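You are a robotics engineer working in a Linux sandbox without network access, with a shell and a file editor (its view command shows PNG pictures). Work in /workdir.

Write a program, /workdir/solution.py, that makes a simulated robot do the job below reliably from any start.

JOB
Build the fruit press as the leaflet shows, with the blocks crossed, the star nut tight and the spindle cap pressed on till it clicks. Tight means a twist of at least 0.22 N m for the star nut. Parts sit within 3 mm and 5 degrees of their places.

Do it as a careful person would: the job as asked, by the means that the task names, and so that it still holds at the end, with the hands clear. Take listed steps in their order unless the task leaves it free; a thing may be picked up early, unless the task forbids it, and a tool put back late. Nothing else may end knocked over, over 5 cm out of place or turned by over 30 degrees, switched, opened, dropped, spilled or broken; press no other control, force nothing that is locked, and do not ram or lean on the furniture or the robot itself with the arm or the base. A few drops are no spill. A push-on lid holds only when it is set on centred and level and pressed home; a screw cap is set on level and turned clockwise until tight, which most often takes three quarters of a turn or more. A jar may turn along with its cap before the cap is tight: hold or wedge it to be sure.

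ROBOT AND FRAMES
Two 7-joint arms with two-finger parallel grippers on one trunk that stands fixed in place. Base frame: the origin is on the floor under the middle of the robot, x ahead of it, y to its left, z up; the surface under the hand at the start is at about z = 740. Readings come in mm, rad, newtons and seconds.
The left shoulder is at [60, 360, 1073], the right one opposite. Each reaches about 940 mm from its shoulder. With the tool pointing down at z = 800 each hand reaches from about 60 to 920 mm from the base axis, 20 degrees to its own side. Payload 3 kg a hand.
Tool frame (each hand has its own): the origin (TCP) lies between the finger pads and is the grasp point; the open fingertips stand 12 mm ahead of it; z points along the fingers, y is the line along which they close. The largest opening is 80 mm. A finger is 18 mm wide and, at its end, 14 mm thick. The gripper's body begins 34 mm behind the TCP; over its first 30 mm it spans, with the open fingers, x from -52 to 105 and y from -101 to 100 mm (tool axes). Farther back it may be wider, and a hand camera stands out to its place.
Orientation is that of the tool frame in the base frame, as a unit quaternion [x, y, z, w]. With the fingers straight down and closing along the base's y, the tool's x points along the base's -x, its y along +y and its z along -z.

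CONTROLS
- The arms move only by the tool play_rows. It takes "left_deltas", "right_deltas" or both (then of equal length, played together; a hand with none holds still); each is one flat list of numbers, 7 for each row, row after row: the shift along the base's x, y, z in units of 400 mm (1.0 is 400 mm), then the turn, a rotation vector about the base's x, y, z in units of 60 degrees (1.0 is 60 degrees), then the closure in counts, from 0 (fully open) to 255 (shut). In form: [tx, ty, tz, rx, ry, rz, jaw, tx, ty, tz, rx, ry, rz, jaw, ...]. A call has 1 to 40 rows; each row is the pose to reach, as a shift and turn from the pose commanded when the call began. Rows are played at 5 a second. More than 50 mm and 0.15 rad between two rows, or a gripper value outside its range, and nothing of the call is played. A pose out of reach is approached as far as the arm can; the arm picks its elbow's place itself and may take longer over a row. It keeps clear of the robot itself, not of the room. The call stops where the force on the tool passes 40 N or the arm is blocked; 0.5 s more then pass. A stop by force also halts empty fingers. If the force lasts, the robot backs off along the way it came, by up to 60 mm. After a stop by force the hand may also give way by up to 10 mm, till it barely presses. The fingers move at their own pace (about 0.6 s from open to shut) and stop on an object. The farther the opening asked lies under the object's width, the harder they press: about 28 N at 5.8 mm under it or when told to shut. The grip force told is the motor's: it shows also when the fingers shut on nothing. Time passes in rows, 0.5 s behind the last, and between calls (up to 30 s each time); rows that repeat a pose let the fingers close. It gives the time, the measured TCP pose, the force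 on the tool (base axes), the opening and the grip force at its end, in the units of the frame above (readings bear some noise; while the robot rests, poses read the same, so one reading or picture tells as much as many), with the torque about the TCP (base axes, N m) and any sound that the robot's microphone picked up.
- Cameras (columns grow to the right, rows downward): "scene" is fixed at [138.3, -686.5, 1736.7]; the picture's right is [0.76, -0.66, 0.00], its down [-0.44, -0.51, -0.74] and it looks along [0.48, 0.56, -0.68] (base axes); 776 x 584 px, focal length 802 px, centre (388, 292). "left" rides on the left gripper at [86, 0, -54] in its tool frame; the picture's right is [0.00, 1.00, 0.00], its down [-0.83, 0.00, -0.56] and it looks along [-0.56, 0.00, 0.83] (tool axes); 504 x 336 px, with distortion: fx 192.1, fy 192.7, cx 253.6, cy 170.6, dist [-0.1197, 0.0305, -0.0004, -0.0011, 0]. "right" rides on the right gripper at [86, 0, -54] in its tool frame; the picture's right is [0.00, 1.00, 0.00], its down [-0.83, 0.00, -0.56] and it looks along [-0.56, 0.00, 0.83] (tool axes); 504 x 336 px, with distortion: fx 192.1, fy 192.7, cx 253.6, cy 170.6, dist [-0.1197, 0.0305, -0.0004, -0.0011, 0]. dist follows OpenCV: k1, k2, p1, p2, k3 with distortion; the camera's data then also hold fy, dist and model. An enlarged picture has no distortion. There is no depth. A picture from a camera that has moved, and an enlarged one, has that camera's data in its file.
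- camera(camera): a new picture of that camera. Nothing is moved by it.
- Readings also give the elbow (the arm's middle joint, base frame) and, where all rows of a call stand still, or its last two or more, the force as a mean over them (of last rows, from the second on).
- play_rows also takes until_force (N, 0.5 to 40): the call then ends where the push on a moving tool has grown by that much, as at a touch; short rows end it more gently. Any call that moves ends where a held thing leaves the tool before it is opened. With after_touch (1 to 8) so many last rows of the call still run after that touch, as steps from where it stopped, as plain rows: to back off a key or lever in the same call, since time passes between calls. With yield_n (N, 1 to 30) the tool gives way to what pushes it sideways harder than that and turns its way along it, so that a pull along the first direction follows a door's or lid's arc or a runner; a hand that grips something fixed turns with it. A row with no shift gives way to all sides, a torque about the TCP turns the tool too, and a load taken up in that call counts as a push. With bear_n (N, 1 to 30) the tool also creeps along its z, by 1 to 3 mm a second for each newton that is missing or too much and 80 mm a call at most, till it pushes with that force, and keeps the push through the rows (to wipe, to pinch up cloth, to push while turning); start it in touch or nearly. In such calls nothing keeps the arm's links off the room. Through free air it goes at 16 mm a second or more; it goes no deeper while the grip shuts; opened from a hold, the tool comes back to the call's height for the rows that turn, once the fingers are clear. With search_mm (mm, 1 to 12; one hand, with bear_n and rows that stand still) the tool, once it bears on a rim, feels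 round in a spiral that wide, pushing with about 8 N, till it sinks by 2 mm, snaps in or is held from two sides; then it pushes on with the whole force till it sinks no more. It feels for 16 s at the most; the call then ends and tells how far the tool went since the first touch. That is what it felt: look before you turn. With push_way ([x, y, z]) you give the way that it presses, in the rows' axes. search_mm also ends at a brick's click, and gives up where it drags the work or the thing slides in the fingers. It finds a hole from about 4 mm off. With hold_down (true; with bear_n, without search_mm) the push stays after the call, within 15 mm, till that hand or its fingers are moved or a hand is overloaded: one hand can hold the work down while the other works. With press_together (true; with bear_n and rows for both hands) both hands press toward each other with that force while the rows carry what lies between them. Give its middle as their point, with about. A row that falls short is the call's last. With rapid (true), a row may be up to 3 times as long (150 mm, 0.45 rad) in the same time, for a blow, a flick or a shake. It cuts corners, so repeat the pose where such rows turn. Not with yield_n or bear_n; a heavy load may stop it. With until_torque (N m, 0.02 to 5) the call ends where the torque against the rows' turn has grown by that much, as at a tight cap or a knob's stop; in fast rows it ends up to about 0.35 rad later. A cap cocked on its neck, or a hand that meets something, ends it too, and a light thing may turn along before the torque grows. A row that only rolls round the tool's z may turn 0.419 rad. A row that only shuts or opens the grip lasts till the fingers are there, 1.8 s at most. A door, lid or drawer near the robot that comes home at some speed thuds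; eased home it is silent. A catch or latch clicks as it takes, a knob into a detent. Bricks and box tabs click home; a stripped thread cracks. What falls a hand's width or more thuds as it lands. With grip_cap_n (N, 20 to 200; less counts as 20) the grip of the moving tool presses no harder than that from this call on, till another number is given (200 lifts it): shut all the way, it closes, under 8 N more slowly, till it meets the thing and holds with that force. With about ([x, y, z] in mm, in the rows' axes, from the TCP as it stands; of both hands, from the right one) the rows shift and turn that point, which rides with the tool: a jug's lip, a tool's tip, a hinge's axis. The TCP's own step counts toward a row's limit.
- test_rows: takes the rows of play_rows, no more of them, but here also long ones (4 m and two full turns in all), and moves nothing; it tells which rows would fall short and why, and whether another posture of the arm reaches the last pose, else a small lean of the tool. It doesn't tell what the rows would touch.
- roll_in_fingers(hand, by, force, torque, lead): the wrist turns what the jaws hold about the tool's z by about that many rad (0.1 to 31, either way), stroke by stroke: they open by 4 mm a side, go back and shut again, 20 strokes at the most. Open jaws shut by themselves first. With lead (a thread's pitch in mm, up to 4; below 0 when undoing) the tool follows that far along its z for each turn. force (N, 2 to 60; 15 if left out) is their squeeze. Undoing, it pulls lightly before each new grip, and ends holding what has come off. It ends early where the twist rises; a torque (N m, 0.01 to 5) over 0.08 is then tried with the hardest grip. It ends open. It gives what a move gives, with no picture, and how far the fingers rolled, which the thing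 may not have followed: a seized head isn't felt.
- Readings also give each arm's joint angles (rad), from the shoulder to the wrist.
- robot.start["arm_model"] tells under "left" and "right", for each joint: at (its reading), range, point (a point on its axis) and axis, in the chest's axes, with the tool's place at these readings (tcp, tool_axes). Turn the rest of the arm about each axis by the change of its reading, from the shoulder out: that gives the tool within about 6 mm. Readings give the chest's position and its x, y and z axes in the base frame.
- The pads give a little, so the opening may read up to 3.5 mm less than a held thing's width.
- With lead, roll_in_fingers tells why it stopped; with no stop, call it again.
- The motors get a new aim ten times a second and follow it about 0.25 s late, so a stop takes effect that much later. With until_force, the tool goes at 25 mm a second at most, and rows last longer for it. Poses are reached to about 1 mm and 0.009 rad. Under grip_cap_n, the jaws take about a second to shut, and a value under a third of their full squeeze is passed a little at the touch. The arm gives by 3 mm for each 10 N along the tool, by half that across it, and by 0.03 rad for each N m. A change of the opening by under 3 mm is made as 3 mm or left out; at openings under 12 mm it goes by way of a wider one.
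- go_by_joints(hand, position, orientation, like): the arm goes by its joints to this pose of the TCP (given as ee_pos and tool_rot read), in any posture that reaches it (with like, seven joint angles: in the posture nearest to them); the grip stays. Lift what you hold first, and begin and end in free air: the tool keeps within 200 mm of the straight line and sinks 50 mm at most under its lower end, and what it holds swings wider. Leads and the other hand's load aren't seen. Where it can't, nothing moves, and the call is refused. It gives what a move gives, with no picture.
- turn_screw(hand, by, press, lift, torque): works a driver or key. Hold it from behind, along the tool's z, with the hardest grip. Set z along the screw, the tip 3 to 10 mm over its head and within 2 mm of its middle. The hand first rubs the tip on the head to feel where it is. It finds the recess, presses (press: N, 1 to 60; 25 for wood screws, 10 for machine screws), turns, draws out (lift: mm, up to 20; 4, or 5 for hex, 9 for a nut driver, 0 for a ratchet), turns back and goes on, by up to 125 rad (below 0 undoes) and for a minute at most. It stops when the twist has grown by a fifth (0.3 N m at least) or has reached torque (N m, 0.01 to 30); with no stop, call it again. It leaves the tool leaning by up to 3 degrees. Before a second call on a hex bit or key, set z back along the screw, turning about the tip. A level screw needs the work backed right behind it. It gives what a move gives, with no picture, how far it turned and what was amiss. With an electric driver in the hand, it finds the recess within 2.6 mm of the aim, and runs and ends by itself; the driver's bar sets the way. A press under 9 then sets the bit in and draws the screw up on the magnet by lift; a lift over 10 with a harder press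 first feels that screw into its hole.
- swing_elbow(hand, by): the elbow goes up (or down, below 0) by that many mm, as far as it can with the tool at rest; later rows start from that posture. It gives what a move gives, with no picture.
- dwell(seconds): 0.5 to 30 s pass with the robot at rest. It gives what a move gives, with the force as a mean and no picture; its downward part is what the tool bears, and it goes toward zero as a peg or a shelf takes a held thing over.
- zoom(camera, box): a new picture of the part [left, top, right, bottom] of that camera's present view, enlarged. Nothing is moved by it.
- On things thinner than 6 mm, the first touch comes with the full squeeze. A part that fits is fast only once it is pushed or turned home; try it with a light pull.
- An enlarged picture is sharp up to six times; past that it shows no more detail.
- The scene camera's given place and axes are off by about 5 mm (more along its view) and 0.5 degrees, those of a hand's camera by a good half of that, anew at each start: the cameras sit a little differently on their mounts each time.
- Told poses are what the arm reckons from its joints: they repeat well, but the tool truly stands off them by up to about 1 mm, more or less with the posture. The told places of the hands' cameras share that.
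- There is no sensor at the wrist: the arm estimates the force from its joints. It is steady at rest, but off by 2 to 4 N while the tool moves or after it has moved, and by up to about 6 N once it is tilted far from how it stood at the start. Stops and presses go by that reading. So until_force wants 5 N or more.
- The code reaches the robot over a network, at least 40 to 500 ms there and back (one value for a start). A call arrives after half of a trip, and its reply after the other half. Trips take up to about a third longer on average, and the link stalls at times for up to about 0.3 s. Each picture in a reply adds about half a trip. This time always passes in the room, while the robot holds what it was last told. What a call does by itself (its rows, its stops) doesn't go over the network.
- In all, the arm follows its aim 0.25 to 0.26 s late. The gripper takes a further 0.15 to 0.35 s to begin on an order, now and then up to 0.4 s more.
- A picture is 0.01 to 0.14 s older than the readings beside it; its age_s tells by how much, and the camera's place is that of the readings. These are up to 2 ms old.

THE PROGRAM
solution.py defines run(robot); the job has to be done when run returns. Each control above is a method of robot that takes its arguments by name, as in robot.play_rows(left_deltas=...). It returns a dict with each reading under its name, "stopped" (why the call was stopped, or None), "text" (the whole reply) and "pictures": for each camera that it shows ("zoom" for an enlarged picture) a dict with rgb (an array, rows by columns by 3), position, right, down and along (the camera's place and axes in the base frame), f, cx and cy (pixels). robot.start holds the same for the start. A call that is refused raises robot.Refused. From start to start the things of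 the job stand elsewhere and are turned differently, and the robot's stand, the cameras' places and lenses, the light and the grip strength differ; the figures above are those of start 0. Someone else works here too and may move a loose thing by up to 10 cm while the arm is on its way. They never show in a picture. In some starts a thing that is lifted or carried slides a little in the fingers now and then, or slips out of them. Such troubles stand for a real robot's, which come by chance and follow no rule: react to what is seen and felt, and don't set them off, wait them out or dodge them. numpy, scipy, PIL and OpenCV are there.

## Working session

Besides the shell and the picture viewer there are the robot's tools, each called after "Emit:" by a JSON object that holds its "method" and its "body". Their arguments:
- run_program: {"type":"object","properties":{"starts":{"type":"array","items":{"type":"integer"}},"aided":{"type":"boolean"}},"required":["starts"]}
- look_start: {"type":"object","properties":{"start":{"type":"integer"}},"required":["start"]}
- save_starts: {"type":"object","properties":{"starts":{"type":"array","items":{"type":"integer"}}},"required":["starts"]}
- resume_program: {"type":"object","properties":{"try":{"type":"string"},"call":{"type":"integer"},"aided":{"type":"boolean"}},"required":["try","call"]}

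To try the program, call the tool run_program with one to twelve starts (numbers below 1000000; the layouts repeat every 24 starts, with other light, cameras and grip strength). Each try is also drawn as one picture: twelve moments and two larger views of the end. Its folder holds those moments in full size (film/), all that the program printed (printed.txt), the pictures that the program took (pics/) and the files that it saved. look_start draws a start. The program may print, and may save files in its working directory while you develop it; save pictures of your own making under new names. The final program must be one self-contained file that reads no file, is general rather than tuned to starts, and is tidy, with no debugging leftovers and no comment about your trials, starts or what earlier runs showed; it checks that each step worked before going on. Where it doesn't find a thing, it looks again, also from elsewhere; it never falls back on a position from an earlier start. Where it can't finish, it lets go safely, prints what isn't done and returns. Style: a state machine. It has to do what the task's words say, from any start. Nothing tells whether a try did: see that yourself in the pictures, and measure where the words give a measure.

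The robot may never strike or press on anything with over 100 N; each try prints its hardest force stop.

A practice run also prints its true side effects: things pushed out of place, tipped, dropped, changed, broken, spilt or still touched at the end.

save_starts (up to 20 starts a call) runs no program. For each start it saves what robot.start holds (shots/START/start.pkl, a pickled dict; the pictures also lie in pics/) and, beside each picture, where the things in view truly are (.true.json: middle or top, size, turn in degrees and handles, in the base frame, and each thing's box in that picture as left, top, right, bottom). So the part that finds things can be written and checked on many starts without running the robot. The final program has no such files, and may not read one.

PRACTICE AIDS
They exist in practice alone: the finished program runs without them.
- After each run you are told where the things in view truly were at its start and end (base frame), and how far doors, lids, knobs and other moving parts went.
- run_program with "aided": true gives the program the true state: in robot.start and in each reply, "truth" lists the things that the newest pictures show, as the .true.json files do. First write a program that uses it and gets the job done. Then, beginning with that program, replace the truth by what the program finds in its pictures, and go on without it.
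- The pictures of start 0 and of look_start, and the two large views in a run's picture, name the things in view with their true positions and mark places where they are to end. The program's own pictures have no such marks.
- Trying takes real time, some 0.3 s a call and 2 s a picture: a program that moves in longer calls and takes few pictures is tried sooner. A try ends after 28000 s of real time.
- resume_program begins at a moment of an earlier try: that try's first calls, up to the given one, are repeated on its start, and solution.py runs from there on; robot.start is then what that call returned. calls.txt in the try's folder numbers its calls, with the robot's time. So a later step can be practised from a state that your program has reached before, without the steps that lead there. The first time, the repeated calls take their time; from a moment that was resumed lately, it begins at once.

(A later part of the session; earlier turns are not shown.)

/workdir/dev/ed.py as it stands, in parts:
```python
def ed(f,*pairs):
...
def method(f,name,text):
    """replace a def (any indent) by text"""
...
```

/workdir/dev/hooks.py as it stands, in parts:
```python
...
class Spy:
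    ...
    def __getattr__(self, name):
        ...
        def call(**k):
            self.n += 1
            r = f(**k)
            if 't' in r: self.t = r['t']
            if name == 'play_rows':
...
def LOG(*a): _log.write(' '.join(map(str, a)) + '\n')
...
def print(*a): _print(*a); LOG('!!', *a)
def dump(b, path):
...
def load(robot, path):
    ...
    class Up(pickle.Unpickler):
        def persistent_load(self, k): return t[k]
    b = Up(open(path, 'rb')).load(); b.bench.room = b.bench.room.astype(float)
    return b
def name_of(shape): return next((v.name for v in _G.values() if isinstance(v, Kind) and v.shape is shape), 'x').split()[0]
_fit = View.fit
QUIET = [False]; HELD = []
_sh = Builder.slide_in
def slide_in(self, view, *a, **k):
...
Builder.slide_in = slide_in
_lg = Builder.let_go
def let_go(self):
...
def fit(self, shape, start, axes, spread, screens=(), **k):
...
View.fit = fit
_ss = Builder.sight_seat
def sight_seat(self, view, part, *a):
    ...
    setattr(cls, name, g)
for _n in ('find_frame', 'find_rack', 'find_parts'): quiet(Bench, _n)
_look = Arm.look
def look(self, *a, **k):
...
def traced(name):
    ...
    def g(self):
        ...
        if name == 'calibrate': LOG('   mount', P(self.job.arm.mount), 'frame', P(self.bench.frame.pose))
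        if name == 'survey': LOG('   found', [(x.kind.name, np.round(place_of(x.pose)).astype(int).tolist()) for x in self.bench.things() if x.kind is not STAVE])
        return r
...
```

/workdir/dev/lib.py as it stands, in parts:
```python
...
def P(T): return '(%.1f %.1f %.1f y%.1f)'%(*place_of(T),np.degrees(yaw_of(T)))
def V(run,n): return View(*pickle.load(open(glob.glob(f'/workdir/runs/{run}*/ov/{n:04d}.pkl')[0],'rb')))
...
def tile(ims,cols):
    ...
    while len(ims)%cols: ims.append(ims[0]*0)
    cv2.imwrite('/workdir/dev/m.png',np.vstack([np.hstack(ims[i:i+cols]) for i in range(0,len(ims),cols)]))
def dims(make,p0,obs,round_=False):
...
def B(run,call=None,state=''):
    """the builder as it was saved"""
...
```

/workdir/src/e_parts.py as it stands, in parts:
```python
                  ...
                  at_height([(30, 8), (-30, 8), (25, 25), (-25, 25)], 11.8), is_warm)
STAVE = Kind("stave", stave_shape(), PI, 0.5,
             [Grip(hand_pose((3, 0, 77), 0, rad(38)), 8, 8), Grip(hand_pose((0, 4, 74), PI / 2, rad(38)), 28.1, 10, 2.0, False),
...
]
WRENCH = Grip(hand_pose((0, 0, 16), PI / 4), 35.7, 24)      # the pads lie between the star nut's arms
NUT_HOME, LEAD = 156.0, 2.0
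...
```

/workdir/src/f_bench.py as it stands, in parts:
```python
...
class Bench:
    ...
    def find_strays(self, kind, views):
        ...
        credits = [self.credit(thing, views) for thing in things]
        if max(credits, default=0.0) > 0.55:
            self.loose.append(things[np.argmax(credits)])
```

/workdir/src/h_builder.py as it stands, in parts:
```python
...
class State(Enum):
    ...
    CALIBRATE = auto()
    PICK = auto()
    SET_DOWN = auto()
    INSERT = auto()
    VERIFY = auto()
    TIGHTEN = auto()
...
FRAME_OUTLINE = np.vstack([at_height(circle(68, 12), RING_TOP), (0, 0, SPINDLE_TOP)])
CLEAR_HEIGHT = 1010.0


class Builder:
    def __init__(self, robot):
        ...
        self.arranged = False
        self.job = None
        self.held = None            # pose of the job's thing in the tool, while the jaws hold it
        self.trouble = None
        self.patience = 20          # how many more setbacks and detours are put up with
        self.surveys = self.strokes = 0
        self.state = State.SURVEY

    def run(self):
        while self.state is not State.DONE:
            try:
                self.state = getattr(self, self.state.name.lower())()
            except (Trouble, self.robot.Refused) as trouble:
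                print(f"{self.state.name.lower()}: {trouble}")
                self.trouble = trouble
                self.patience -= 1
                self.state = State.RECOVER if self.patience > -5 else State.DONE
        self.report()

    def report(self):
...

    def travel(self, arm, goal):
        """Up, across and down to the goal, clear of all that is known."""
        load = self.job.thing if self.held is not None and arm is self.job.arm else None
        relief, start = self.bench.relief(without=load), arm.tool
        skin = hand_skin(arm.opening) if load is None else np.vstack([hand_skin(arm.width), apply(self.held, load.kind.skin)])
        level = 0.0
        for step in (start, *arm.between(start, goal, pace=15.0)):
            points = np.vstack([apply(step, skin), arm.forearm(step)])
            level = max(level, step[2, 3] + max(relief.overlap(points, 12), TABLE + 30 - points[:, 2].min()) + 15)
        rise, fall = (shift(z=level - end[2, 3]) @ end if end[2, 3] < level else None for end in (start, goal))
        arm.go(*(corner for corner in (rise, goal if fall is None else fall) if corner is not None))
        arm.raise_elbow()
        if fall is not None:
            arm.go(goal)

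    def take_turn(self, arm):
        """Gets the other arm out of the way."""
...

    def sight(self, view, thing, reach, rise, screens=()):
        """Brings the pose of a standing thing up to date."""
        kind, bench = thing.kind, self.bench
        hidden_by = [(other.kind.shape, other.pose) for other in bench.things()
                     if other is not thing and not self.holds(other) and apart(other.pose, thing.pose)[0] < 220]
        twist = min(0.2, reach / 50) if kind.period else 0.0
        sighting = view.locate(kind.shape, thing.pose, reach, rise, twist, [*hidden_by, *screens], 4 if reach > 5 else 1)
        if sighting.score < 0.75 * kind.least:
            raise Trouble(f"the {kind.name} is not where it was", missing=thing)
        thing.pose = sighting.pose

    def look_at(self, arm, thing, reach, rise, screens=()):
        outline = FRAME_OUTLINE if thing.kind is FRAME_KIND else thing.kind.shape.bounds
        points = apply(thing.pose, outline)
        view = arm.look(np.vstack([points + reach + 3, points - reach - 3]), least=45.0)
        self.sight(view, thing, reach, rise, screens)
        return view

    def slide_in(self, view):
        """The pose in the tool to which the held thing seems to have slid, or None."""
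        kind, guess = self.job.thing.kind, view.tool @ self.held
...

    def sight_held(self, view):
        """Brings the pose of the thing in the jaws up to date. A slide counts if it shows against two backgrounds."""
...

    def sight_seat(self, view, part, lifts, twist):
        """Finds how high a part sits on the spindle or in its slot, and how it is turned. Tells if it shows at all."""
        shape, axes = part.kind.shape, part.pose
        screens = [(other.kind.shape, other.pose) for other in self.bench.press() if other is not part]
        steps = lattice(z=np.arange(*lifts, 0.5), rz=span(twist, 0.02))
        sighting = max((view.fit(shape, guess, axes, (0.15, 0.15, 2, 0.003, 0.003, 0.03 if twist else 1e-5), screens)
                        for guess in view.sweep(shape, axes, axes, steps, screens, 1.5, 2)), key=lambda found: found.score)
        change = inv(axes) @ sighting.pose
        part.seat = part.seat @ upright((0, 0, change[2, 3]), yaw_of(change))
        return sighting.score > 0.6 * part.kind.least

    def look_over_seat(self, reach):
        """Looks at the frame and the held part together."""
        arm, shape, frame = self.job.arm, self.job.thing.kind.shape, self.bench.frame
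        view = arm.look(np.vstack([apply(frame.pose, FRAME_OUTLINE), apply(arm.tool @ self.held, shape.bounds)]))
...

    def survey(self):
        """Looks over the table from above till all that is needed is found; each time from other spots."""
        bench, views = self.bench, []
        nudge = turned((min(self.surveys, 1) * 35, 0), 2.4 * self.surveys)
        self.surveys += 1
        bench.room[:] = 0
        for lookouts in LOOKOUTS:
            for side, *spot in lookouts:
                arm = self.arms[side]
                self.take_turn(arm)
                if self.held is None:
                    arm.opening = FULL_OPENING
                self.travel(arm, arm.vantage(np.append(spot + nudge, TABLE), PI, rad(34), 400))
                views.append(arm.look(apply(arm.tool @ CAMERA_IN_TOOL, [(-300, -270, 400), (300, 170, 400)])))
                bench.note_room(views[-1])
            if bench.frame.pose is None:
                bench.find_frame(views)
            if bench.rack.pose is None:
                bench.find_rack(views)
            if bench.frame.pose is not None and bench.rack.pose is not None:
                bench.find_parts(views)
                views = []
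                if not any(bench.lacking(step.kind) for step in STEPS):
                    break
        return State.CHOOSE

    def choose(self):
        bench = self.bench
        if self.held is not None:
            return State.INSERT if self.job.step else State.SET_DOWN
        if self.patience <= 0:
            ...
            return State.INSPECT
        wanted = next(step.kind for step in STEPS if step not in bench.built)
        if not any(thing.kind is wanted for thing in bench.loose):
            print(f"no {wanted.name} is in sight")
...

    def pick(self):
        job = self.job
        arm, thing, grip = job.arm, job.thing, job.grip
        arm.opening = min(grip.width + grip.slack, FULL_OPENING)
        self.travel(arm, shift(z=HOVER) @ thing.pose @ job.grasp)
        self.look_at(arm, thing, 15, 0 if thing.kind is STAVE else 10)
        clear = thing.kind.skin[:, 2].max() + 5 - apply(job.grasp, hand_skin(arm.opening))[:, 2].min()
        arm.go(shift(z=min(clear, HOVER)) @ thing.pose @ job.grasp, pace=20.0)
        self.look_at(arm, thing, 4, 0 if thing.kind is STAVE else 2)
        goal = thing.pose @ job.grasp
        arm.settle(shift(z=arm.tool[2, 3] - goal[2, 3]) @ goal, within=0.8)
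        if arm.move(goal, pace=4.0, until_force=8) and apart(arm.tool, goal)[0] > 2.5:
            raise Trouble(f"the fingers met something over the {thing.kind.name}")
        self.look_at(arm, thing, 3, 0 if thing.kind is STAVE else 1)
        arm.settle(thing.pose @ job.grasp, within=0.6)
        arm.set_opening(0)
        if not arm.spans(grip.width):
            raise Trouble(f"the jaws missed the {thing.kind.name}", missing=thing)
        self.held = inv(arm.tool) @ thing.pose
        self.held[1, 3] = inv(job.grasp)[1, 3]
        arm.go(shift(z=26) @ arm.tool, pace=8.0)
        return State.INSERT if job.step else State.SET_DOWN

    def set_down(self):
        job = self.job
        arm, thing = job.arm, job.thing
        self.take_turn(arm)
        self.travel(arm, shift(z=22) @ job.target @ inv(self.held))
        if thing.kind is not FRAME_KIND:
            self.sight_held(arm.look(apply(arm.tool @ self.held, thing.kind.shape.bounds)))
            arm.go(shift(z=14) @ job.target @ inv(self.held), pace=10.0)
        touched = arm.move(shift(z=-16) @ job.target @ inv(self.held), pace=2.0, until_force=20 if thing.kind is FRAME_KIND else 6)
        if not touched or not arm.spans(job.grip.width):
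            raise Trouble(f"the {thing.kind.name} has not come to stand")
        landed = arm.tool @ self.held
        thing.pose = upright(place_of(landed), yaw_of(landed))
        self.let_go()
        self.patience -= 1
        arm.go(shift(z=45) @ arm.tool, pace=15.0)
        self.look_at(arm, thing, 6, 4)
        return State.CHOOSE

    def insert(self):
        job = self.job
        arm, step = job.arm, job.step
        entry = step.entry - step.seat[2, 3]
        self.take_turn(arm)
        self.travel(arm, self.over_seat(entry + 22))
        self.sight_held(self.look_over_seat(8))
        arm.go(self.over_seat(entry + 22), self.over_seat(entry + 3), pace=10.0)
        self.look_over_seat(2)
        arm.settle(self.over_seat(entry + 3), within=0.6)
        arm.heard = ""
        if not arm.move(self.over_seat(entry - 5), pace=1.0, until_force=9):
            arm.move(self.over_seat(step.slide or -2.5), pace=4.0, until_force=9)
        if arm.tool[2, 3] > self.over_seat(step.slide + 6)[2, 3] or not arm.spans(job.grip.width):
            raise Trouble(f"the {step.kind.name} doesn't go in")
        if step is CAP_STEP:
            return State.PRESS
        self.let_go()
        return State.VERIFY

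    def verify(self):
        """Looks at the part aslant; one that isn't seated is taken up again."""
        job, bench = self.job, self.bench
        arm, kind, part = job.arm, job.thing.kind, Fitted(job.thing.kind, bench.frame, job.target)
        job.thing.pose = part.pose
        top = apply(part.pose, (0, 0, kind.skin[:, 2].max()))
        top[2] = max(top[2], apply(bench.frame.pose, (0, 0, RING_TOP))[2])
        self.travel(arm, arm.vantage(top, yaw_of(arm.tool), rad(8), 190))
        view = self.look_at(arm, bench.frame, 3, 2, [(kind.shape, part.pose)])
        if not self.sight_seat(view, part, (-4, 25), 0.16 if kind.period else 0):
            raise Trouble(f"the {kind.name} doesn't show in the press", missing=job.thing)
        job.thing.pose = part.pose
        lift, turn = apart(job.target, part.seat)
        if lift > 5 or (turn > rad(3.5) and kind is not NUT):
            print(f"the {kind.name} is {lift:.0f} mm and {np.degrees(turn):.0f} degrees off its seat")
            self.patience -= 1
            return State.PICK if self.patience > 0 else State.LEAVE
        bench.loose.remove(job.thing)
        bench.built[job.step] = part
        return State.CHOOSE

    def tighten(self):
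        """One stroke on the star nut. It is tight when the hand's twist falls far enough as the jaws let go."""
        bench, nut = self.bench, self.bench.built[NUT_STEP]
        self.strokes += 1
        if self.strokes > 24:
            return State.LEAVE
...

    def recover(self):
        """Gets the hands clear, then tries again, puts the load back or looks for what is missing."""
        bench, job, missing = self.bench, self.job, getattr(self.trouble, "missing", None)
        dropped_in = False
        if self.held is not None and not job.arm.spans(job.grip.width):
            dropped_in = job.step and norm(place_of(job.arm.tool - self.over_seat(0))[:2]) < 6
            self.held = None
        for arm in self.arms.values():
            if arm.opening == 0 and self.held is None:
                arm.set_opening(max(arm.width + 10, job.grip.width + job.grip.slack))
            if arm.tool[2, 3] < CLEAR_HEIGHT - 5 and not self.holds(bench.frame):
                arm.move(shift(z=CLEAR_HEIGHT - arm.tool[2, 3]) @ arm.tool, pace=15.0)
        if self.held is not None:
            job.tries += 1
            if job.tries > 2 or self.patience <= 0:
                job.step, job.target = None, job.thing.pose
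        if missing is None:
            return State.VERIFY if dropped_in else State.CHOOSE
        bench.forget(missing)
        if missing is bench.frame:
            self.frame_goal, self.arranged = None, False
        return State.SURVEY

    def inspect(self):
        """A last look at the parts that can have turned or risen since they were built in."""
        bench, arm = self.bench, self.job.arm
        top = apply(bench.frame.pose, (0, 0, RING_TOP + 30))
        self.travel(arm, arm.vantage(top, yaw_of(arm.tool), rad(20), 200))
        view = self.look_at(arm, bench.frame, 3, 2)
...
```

```bash
cd /workdir; export OMP_NUM_THREADS=1 OPENBLAS_NUM_THREADS=1; cat > /tmp/e3.py <<'E'
import sys; sys.path.insert(0,'/workdir/dev')
from ed import *
ed('h','''    PICK = auto()
''','''    PICK = auto()
    SLIDE = auto()
    GAUGE = auto()
''')
method('h','travel','''
    def travel(self, arm, goal):
        """Up, across and down to the goal, clear of all that is known."""
        load = self.job.thing if self.held is not None and arm is self.job.arm else None
        relief, start = self.bench.relief(without=load), arm.tool
        skin = hand_skin(arm.opening) if load is None else np.vstack([hand_skin(arm.width), apply(self.held, load.kind.skin)])
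        level, margin = 0.0, 15 if load is None else 25
        for step in (start, *arm.between(start, goal, pace=15.0)):
            points = np.vstack([apply(step, skin), arm.forearm(step)])
            level = max(level, step[2, 3] + max(relief.overlap(points, 12), TABLE + 20 - points[:, 2].min()) + margin)
        if start[2, 3] < level:
            arm.go(shift(z=level - start[2, 3]) @ start)
        arm.cruise(shift(z=max(0.0, level - goal[2, 3])) @ goal)
        if goal[2, 3] < level:
            arm.go(goal)
''')
method('h','sight','''
    def sight(self, view, thing, reach, rise, screens=()):
        """Brings the pose of a resting thing up to date."""
        kind, shape, guess = thing.kind, thing.kind.shape, thing.pose
        screens = [*screens, *((other.kind.shape, other.pose) for other in self.bench.things()
                               if other is not thing and not self.holds(other) and apart(other.pose, guess)[0] < 220)]
        twist = min(0.2, reach / 50) if kind.period or abs(guess[2, 2]) < 0.8 else 0.0
        sighting = view.locate(shape, guess, reach, rise, twist, screens, 4 if reach > 5 else 1)
        if kind is CAP and reach > 5:
            spot = upright((*thing.middle[:2], apply(guess, kind.skin)[:, 2].min()))
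            sighting = max(sighting, *(view.locate(shape, spot @ lie.pose, reach, 3, lie.period / 2, screens, 3) for lie in kind.lies),
                           key=lambda found: found.evidence)
        if thing is not self.bench.frame and sighting.score < kind.least:
            aslant = max((view.locate_aslant(shape, start, twist, screens)
                          for start in (guess, view.at_level(sighting.pose, guess[2, 3] + 2))), key=lambda found: found.score)
            sighting = aslant if aslant.score > max(sighting.score + 0.12, kind.least) else sighting
        if sighting.score < 0.75 * kind.least:
            raise Trouble(f"the {kind.name} is not where it was", missing=thing)
        thing.pose = sighting.pose
''')
method('h','slide_in','''
    def has_slid(self, view):
        """Whether there are signs that the held thing isn't in the jaws as it was."""
        job, shape, guess = self.job, self.job.thing.kind.shape, view.tool @ self.held
        screens = [(part.kind.shape, part.pose) for part in self.bench.press()]
        kept = view.fit(shape, guess, view.tool, (0.7, 0.5, 0.7, 0.005, 0.01, 0.005), screens)
        slid = view.search(shape, guess, view.tool, lattice(x=span(7, 0.7), z=span(7, 0.7), ry=span(0.24, 0.03)),
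                           (1.5, 0.7, 1.5, 0.01, 0.03, 0.01), screens)
        signs = kept.score < 0.58 or slid.evidence - kept.evidence > 0.1 * slid.count or abs(job.arm.width - self.grasp_width) > 0.35
        return signs and job.gaugings < job.tries + 2
''')
method('h','sight_held','')
method('h','sight_seat','''
    def sight_seat(self, view, part, lifts, twist):
        """Finds how high a part sits on the spindle or in its slot, and how it is turned. Tells if it shows at all."""
        shape, axes = part.kind.shape, part.pose
        screens = [(other.kind.shape, other.pose) for other in self.bench.press() if other is not part]
        spread = (0.15, 0.15, 2, 0.003, 0.003, 0.03 if twist else 1e-5)
        sighting = view.fit(shape, axes, axes, spread, screens)
        found = view.search(shape, axes, axes, lattice(z=np.arange(*lifts, 0.5), rz=span(twist, 0.02)), spread, screens, 2)
        if found.score > sighting.score + (0.1 if sighting.score > 0.7 else 0.0):
            sighting = found
        change = inv(axes) @ sighting.pose
        part.seat = part.seat @ upright((0, 0, change[2, 3]), yaw_of(change))
        return sighting.score > 0.35
''')
method('h','over_seat','''
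    def over_seat(self, lift, aside=(0, 0)):
        """The tool's pose that has the held part so far over its seat, and so far aside in its own axes."""
        return self.bench.frame.pose @ self.job.target @ shift(*aside, lift) @ inv(self.held)

    def lift_over(self, goal):
        return self.job.arm.tool[2, 3] - goal[2, 3]
''')
method('h','survey','''
    def survey(self):
        """Looks over the table from above till all that is needed is found; each time from other spots."""
        bench, views, searched = self.bench, [], 0
        nudge = turned((min(self.surveys, 1) * 35, 0), 2.4 * self.surveys)
        self.surveys += 1
        bench.room[:] = 0
        for lookouts in LOOKOUTS:
            for side, *spot in lookouts:
                arm = self.arms[side]
                self.take_turn(arm)
                if self.held is None:
                    arm.opening = FULL_OPENING
                self.travel(arm, arm.vantage(np.append(spot + nudge, TABLE), PI, rad(34), 400))
                views.append(arm.look(apply(arm.tool @ CAMERA_IN_TOOL, [(-300, -270, 400), (300, 170, 400)])))
                bench.note_room(views[-1])
            if bench.frame.pose is None:
                bench.find_frame(views)
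            if bench.rack.pose is None:
                bench.find_rack(views)
            if bench.frame.pose is not None and bench.rack.pose is not None:
                bench.find_parts(views[searched:])
                searched = len(views)
                if not any(bench.lacking(kind) for kind in KINDS):
                    break
        for kind in KINDS:
            if searched and bench.lacking(kind):
                bench.find_strays(kind, views)
        return State.CHOOSE
''')
ed('h','''        wanted = next(step.kind for step in STEPS if step not in bench.built)
''','''        wanted = bench.next_steps()[0].kind
''','''        self.job = None
        if not self.arranged and wanted not in (NUT, CAP):
            if self.frame_goal is None:
                self.frame_goal = self.planner.frame_place()
            self.job = self.planner.arranging_job(self.frame_goal)
            self.arranged = self.job is None
        self.job = self.job or self.planner.next_job()
        self.take_turn(self.job.arm)
        return State.PICK if self.job.arm.calibrated else State.CALIBRATE
''','''        job = None
        if not self.arranged:
            if self.frame_goal is None:
                self.frame_goal = self.planner.frame_place()
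            job = self.planner.arranging_job(self.frame_goal)
            self.arranged = job is None
        job = job or self.planner.next_job()
        if job is None:
            print(f"no hand can bring a {wanted.name} to its place")
            for thing in [thing for thing in bench.loose if thing.kind is wanted]:
                bench.forget(thing)
            self.frame_goal, self.arranged = None, False
            self.patience -= 4
            return State.SURVEY
        self.job, job.thing.pose = job, job.start
        self.take_turn(job.arm)
        return State.PICK if job.arm.calibrated else State.CALIBRATE
''','''        self.trouble = None
''','''        self.grasp_width = None     # how wide the jaws stood when that pose was found
        self.trouble = None
''','''        self.patience = 20 ''','''        self.patience = 30 ''')
ed('e','''WRENCH = Grip''','''KINDS = list(dict.fromkeys(step.kind for step in STEPS))
WRENCH = Grip''')
method('h','pick','''
    def pick(self):
        job = self.job
        arm, thing, grip = job.arm, job.thing, job.grip
        planned, on_level = thing.pose, thing.kind is STAVE and thing.pose[2, 3] > TABLE + 5 and abs(thing.pose[2, 2]) > 0.999
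        arm.opening = min(grip.width + grip.slack, FULL_OPENING)
        self.travel(arm, shift(z=HOVER) @ thing.pose @ grip.tool)
        self.look_at(arm, thing, 15, 0 if on_level else 10)
        if norm((thing.pose - planned)[:3, 2]) > 0.25 or norm((thing.pose - planned)[2, :3]) > 0.1:
            raise Trouble(f"the {thing.kind.name} lies otherwise than it seemed")
        clear = apply(thing.pose, thing.kind.skin)[:, 2].max() + 5 - apply(thing.pose, grip.skin)[:, 2].min()
        arm.go(shift(z=min(clear, HOVER)) @ thing.pose @ grip.tool, pace=20.0)
        self.look_at(arm, thing, 4, 0 if on_level else 2)
        goal = thing.pose @ grip.tool
        arm.settle(shift(z=self.lift_over(goal)) @ goal, within=0.8)
        if arm.move(goal, pace=4.0, until_force=8) and apart(arm.tool, goal)[0] > 2.5:
            raise Trouble(f"the fingers met something over the {thing.kind.name}", missing=thing if self.note_failure() else None)
        self.look_at(arm, thing, 3, 0 if on_level else 1)
        arm.settle(thing.pose @ grip.tool, within=0.6)
        arm.set_opening(0)
        if not arm.spans(grip.width):
            raise Trouble(f"the jaws missed the {thing.kind.name}", missing=thing)
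        if thing is self.bench.frame:
            return State.SLIDE
        self.held = inv(arm.tool) @ thing.pose
        self.held[1, 3] = inv(grip.tool)[1, 3]
        job.start = job.start if job.tries else thing.pose
        arm.go(shift(z=26) @ arm.tool, pace=8.0)
        self.grasp_width = arm.width
        return State.INSERT if job.step else State.SET_DOWN

    def slide(self):
        """Draws the frame over the table by its upper ring. The hand also pulls upward, so that the frame doesn't tip."""
        job, frame = self.job, self.bench.frame
        arm, start, way = job.arm, job.arm.tool, place_of(job.target - frame.pose) * (1, 1, 0)
        path = [(0, 2), (0, 4), (0, 6), *((share, 7 + 2 * share) for share in np.linspace(0, 1, int(norm(way) / 4) + 2)),
                (1, 6), (0.99, 3), (0.99, 1), (0.99, 1)]
        stopped = arm.play([shift(*share * way + (0, 0, lift)) @ start for share, lift in path])
        frame.pose = shift(*place_of(arm.tool - start)[:2]) @ frame.pose
        self.let_go()
        self.patience -= 1
        arm.go(shift(z=HOVER + 40) @ arm.tool, pace=15.0)
        self.look_at(arm, frame, 25, 2)
        arm.require(stopped)
        return State.CHOOSE

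    def gauge(self):
        """Shows the held thing to the other hand's camera, which tells its tilt; the hand's own then tells its place."""
        job = self.job
        arm, shape = job.arm, job.thing.kind.shape
        other = next(other for other in self.arms.values() if other is not arm)
        job.gaugings += 1
        self.travel(arm, hand_pose((540, arm.sense * 120, 1000), PI, rad(35)))
        guess = arm.tool @ self.held
        bounds = np.vstack([apply(guess, shape.bounds) + margin for margin in (-20, 20)])
        self.travel(other, other.vantage(bounds.mean(0), -other.sense * PI / 2, rad(-35), 420))
        across, own, hand = other.look(bounds), arm.look(bounds), hand_screens(arm.tool, arm.width)
        axes = arm.tool
        shifts, stiff = lattice(x=span(6, 0.6), z=span(6, 0.6)), (1.5, 0.5, 1.5, 0.003, 0.003, 0.003)
        kept = across.search(shape, guess, axes, shifts, stiff, hand), own.fit(shape, guess, axes, (0.5, *stiff[1:]))
        tilted = across.search(shape, guess, axes, lattice(x=span(20, 1), z=span(20, 1), ry=span(0.45, 0.03)),
                               (3, 0.5, 3, 0.003, 0.05, 0.003), hand)
        slid = tilted, own.search(shape, tilted.pose, axes, shifts, stiff)
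        self.grasp_width = arm.width
        if sum(found.evidence for found in slid) > sum(found.evidence + 0.05 * found.count for found in kept):
            self.held = inv(axes) @ slid[1].pose
            job.grip = Grip(inv(self.held), job.grip.width, job.grip.slack)
            if job.step and not self.planner.reseat(job):
                job.step, job.target = None, job.start
        return State.CHOOSE
''')
ed('h',''', missing=thing if self.note_failure() else None)''',''')''')
method('h','set_down','''
    def set_down(self):
        job = self.job
        arm, thing = job.arm, job.thing
        self.take_turn(arm)
        self.travel(arm, shift(z=32) @ job.target @ inv(self.held))
        if self.has_slid(arm.look(apply(arm.tool @ self.held, thing.kind.shape.bounds))):
            return State.GAUGE
        goal = job.target @ inv(self.held)
        arm.settle(shift(z=32) @ goal, within=0.8)
        touched = arm.move(shift(z=-12) @ goal, pace=2.0, until_force=6)
        if not touched or not arm.spans(job.grip.width) or (self.lift_over(goal) > 10 and job.tries < 5):
            raise Trouble(f"the {thing.kind.name} has not come to stand")
        thing.pose = shift(*place_of(arm.tool - goal)) @ job.target
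        self.let_go()
        self.patience -= 1
        arm.go(shift(z=45) @ arm.tool, pace=15.0)
        self.look_at(arm, thing, 8, 4)
        return State.CHOOSE
''')
method('h','insert','''
    def insert(self):
        job = self.job
        arm, step = job.arm, job.step
        entry = step.entry - step.seat[2, 3]
        self.take_turn(arm)
        self.travel(arm, self.over_seat(entry + 28))
        if self.has_slid(self.look_over_seat(8)):
            return State.GAUGE
        arm.settle(self.over_seat(entry + 28), within=1.0)
        arm.require(arm.move(self.over_seat(entry + 3), pace=5.0, until_force=9))
        self.look_over_seat(2)
        arm.settle(self.over_seat(entry + 3), within=0.6)
        arm.heard, end = "", step.slide or -4
        if not arm.move(self.over_seat(entry - 5), pace=1.0, until_force=9):
            arm.move(*(self.over_seat(lift, (0, aside)) for lift, aside in step.bow), self.over_seat(end), pace=4.0, until_force=9)
        for aside in NUDGES:
            lift = self.lift_over(self.over_seat(0))
            if lift < step.slide + 6 or lift > entry + 3 or not arm.spans(job.grip.width):
                break
            arm.go(self.over_seat(lift + 3), pace=3.0)
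            if not arm.move(self.over_seat(lift + 3, aside), self.over_seat(lift - 4, aside), pace=1.5, until_force=12):
                arm.move(self.over_seat(end), pace=3.0, until_force=10)
        if self.lift_over(self.over_seat(0)) > step.slide + 6 or not arm.spans(job.grip.width):
            raise Trouble(f"the {step.kind.name} doesn't go in")
        if step is CAP_STEP:
            return State.PRESS
        self.let_go()
        return State.VERIFY
''')
method('h','verify','''
    def verify(self):
        """Looks at the part aslant, in doubt from several sides; one that isn't seated is taken up again."""
        job, bench = self.job, self.bench
        arm, kind, heading, faults = job.arm, job.thing.kind, yaw_of(job.arm.tool), []
        job.thing.pose = bench.frame.pose @ job.target
        top = apply(job.thing.pose, (0, 0, max(kind.skin[:, 2].max(), RING_TOP - job.target[2, 3])))
        for swing in rad([0, 50, -50, 100, -100]):
            part = Fitted(kind, bench.frame, job.target)
            self.travel(arm, arm.vantage(top, heading + swing, rad(8), 190))
            view = self.look_at(arm, bench.frame, 3, 2, [(kind.shape, part.pose)])
            if not self.sight_seat(view, part, (-4, 25), 0.16 if kind.period else 0):
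                continue
            lift, turn = apart(job.target, part.seat)
            if lift < 5 and (turn < rad(3.5) or kind is NUT):
                bench.loose.remove(job.thing)
                bench.built[job.step] = part
                return State.CHOOSE
            if any(apart(fault, part.seat)[0] < 2.5 for fault in faults):
                print(f"the {kind.name} is {lift:.0f} mm and {np.degrees(turn):.0f} degrees off its seat")
                job.thing.pose, job.tries = part.pose, job.tries + 1
                self.patience -= 1
                return State.PICK if self.patience > 0 else State.LEAVE
            faults.append(part.seat)
        raise Trouble(f"the {kind.name} doesn't show in the press", missing=job.thing)
''')
method('h','recover','''
    def recover(self):
        """Gets the hands clear, then tries again, puts the load down or looks for what is missing."""
        bench, job, missing = self.bench, self.job, getattr(self.trouble, "missing", None)
        lost = self.held is not None and not job.arm.spans(job.grip.width)
        lost_in_press = lost and job.step and norm(place_of(job.arm.tool - self.over_seat(0))[:2]) < 6
        if lost:
            self.held, missing = None, job.thing
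        for arm in self.arms.values():
            if arm.opening == 0 and self.held is None:
                arm.set_opening(max(arm.width + 10, job.grip.width + job.grip.slack))
            if arm.tool[2, 3] < CLEAR_HEIGHT - 5:
                arm.move(shift(z=CLEAR_HEIGHT - arm.tool[2, 3]) @ arm.tool, pace=15.0)
        if lost_in_press:
            return State.VERIFY
        if missing is not None:
            bench.forget(missing)
            if missing is bench.frame:
                self.frame_goal, self.arranged = None, False
            return State.SURVEY
        if self.held is None:
            return State.CHOOSE
        job.tries += 1
        if job.tries > 2 or self.patience <= 0:
            spare = self.planner.spare_place(job) if job.tries > 3 else None
            job.step, job.target = None, job.start if spare is None else spare
        return State.GAUGE if job.tries < 3 and self.patience > 0 else State.CHOOSE
''')
ed('h','''CLEAR_HEIGHT = 1010.0
''','''NUDGES = [(0, -1.3), (0, 1.3), (1.3, 0), (-1.3, 0)]                                     # in the axes of a part that sticks
CLEAR_HEIGHT = 1010.0
''','''self.patience > -5 else''','''self.patience > -8 else''')
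ed('e','''STAVE = Kind("stave", stave_shape(), PI, 0.5,''','''STAVE = Kind("stave", stave_shape(), PI, 0.66,''')
s=open('/workdir/dev/hooks.py').read()
a=s.index('_sh = Builder.slide_in');b=s.index('_lg = Builder.let_go')
s=s[:a]+'''_sh = Builder.has_slid
def has_slid(self, view, *a, **k):
    HELD.append(view.tool @ self.held); h = self.held
    try:
        r = _sh(self, view, *a, **k)
        if r: LOG('!! SLID?', view.picture['n'], self.job.thing.kind.name, self.job.arm.width, self.grasp_width)
        return r
    finally: HELD.clear()
Builder.has_slid = has_slid
_ga = Builder.gauge
def gauge(self):
    h = self.held; r = _ga(self); LOG('!! GAUGED', P(self.held @ inv(h)), 'step', self.job.step and STEPS.index(self.job.step)); return r
Builder.gauge = gauge
'''+s[b:]
s=s.replace("'find_parts'):","'find_parts', 'find_strays'):").replace("if x.kind is not STAVE])","if x.kind is not STAVE], [P(x.pose) for x in self.bench.loose[-1:]])")
s=s.replace("b.bench.room = b.bench.room.astype(float)\n    return b","b.bench.room = b.bench.room.astype(float)\n    b.bench.__dict__.setdefault('vanished', [])\n    if b.job and not hasattr(b.job, 'start'):\n        j = b.job; turn = j.grasp @ inv(j.grip.tool); j.thing.pose = j.start = j.thing.pose @ turn; j.target = j.target @ turn; j.gaugings = 0; b.grasp_width = j.arm.width\n        if b.held is not None: b.held = b.held @ turn\n    return b")
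s=s.replace("def persistent_load(self, k): return t[k]","def persistent_load(self, k): return t.get(k)")
open('/workdir/dev/hooks.py','w').write(s)
E
python /tmp/e3.py; dev/mk.sh; cat > dev/s2.py <<'E'
exec(open('/workdir/dev/lib.py').read())
# replay the three looks of every stave pick with the new sight()
out=[]
for d in sorted(glob.glob('/workdir/runs/023*')):
    r=os.path.basename(d);ns=sorted(int(os.path.basename(x)[:4]) for x in glob.glob(d+'/ov/*.pkl'))
    st=sorted(int(os.path.basename(x)[:4]) for x in glob.glob(d+'/st/0*.pkl'))
    for f in sorted(glob.glob(d+'/st/*_pick.pkl')):
        c=int(os.path.basename(f)[:4]);b=B(r+'/',c,'pick');th=b.job.thing
        if th.kind is not STAVE: continue
        e=min([x for x in st if x>c]+[9999]);sc=[]
        for n,reach in zip([n for n in ns if c<n<=e],(15,4,3)):
            v=V(r,n);scr=[(o.kind.shape,o.pose) for o in b.bench.things() if o is not th and apart(o.pose,th.pose)[0]<220]
            s=v.locate(STAVE.shape,th.pose,reach,0,min(.2,reach/50),scr,4 if reach>5 else 1);th.pose=s.pose;sc.append(s.score)
        if len(sc)==3: out.append(sc)
        if min(sc)<.68: print(r,c,np.round(sc,2))
print(np.percentile(out,[0,2,10,50],axis=0))
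E
time python dev/s2.py
```

```text
023_start29 342 [0.91 0.84 0.68]
023_start30 335 [0.67 0.51 0.55]
023_start30 407 [0.64 0.51 0.51]
023_start32 234 [0.68 0.93 0.9 ]
023_start34 180 [0.54 0.42 0.23]
023_start34 216 [0.92 0.75 0.64]
023_start34 299 [0.93 0.91 0.68]
023_start34 342 [0.94 0.8  0.67]
[[0.54 0.42 0.23]
 [0.67 0.54 0.56]
 [0.9  0.8  0.72]
 [0.98 0.97 0.86]]
real	0m35.935s
user	0m35.153s
sys	0m0.588s
```

```bash
cd /workdir; export OMP_NUM_THREADS=1 OPENBLAS_NUM_THREADS=1; python - <<'E'
import sys; sys.path.insert(0,'/workdir/dev')
from ed import *
ed('e','stave_shape(), PI, 0.66,','stave_shape(), PI, 0.55,')
ed('h','if thing is not self.bench.frame and sighting.score < kind.least:','if rise and thing is not self.bench.frame and sighting.score < kind.least:')
E
cat > dev/s3.py <<'E'
exec(open('/workdir/dev/lib.py').read())
def test(r,c,kind,lose=None):
    d='/workdir/runs/'+r;ns=sorted(int(os.path.basename(x)[:4]) for x in glob.glob(d+'/ov/*.pkl'))
    e=min(x for x in (int(os.path.basename(x)[:4]) for x in glob.glob(d+'/st/0*.pkl')) if x>c)
    b=B(r+'/',e,'choose').bench;views=[V(r,n) for n in ns if c<n<=e];t=time.time()
    cr=Bench.credit;L=[]
    def credit(self,th,v):
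        x=cr(self,th,v);L.append((x,th));return x
    Bench.credit=credit;b.find_strays(kind,views);Bench.credit=cr
    print(r,c,len(views),'%.0fs'%(time.time()-t),[('%.2f'%x,np.round(th.middle).astype(int).tolist(),np.round(th.pose[2,:3],1).tolist()) for x,th in sorted(L,key=lambda p:-p[0])[:5]])
if __name__=='__main__':
    for f in sorted(glob.glob('runs/023_start34/st/*_survey.pkl'))[1:4]: test('023_start34',int(os.path.basename(f)[:4]),STAVE)
    for s in (24,26,30): test('023_start%d'%s,0,STAVE)
E
python dev/s3.py
```

```text
023_start34 188 12 78s [('0.92', [896, -431, 782], [-0.1, -0.2, 1.0]), ('0.92', [649, -112, 756], [1.0, 0.0, -0.0]), ('0.91', [660, -112, 756], [1.0, 0.0, -0.0]), ('0.91', [753, -107, 756], [1.0, -0.0, 0.0]), ('0.90', [751, -106, 782], [-0.0, -0.0, 1.0])]
023_start34 387 12 114s [('0.94', [706, -190, 764], [-0.0, -1.0, -0.0]), ('0.94', [706, -190, 764], [0.0, -1.0, -0.0]), ('0.94', [707, -190, 764], [-0.0, -1.0, 0.0]), ('0.92', [667, -124, 757], [0.7, 0.6, -0.3]), ('0.89', [759, -119, 757], [0.7, 0.6, 0.3])]
023_start34 415 12 105s [('0.94', [469, 519, 757], [0.9, 0.2, -0.4]), ('0.92', [814, 263, 782], [0.9, -0.3, -0.0]), ('0.91', [814, 301, 782], [0.9, -0.3, -0.1]), ('0.91', [814, 271, 782], [0.9, -0.3, -0.1]), ('0.90', [584, -183, 756], [1.0, -0.0, 0.0])]
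023_start24 0 4 35s [('0.92', [802, -460, 756], [0.9, -0.3, -0.1]), ('0.89', [801, -522, 756], [0.9, -0.3, -0.0]), ('0.88', [802, -447, 757], [0.9, -0.4, -0.1]), ('0.86', [632, -114, 764], [0.0, -1.0, -0.0]), ('0.84', [733, 395, 811], [0.2, -0.0, 1.0])]
023_start26 0 4 33s [('0.92', [711, 379, 808], [0.3, -0.1, 1.0]), ('0.92', [861, -660, 758], [0.9, -0.4, -0.1]), ('0.83', [860, -630, 758], [0.9, -0.4, -0.2]), ('0.80', [791, -455, 756], [1.0, -0.2, 0.0]), ('0.79', [694, -264, 764], [0.0, -1.0, 0.0])]
023_start30 0 4 45s [('0.89', [719, 448, 763], [1.0, -0.2, 0.2]), ('0.87', [724, 358, 785], [0.9, -0.2, 0.2]), ('0.84', [793, -409, 782], [0.3, -0.3, 0.9]), ('0.80', [648, -35, 764], [-0.0, -1.0, 0.0]), ('0.77', [651, -32, 764], [0.0, -1.0, -0.0])]
```

```bash
cd /workdir; export OMP_NUM_THREADS=1 OPENBLAS_NUM_THREADS=1; cat > dev/x5.py <<'E'
import json
_ins = Builder.insert
RNG = np.random.default_rng(int(time.time() * 1000) % 100000)
def insert(self):
    job = self.job; arm, step = job.arm, job.step
    if step.number < 4: return _ins(self)
    goal = self.over_seat(step.entry - step.seat[2, 3] + 28)
    top = max(goal[2, 3], arm.tool[2, 3] + 75)
    arm.go(shift(z=top - arm.tool[2, 3]) @ arm.tool)
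    steps = arm.between(arm.tool, shift(z=top + 20 - goal[2, 3]) @ goal)
    far = [i for i, s in enumerate(steps) if norm(place_of(s - self.bench.frame.pose)[:2]) > 110]
    k = RNG.integers(0, max(far + [0]) + 1)
    if k: arm.play(steps[:k])
    arm.opening = job.grip.width + 6; arm.play(steps[k:k + 4] + steps[k:k + 4][-1:]); self.held = None
    LOG('!! DROP', step.kind.name, P(steps[k]))
    self.bench.loose.remove(job.thing); self.bench.built[step] = Fitted(step.kind, self.bench.frame, shift(z=-300) @ job.target); self.bench.tight = True
    return State.CHOOSE
Builder.insert = insert
def inspect(self):
    b = self.bench
    b.built = {s: p for s, p in b.built.items() if s.number < 4}; b.tight = False
    fs, fp = Bench.find_strays, Bench.find_parts; Bench.find_strays = Bench.find_parts = lambda *a: None
    T = {}; z = self.robot._r.zoom
    lk = Arm.look
    def look(a, *p, **k):
        v = lk(a, *p, **k); t = self.robot.last.get('truth'); t = t['things'] if isinstance(t, dict) else t
        for x in t or (): T[x['name']] = x
        return v
    Arm.look = look
    self.survey(); Arm.look = lk; Bench.find_strays, Bench.find_parts = fs, fp
    json.dump(T, open('truth.json', 'w'))
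    dump(self, 'st/%04d_choose.pkl' % self.robot.n)
    return State.DONE
Builder.inspect = inspect
E
python - <<'E'
s=open('/workdir/dev/hooks.py').read()
s=s.replace("            r = f(**k)\n","            r = self.last = f(**k)\n")
open('/workdir/dev/hooks.py','w').write(s)
import sys; sys.path.insert(0,'/workdir/dev')
from ed import *
ed('f','if max(credits, default=0.0) > 0.55:','if max(credits, default=0.0) > 0.99:')
E
dev/mk.sh dev/x5.py
```

```text
(no output)
```

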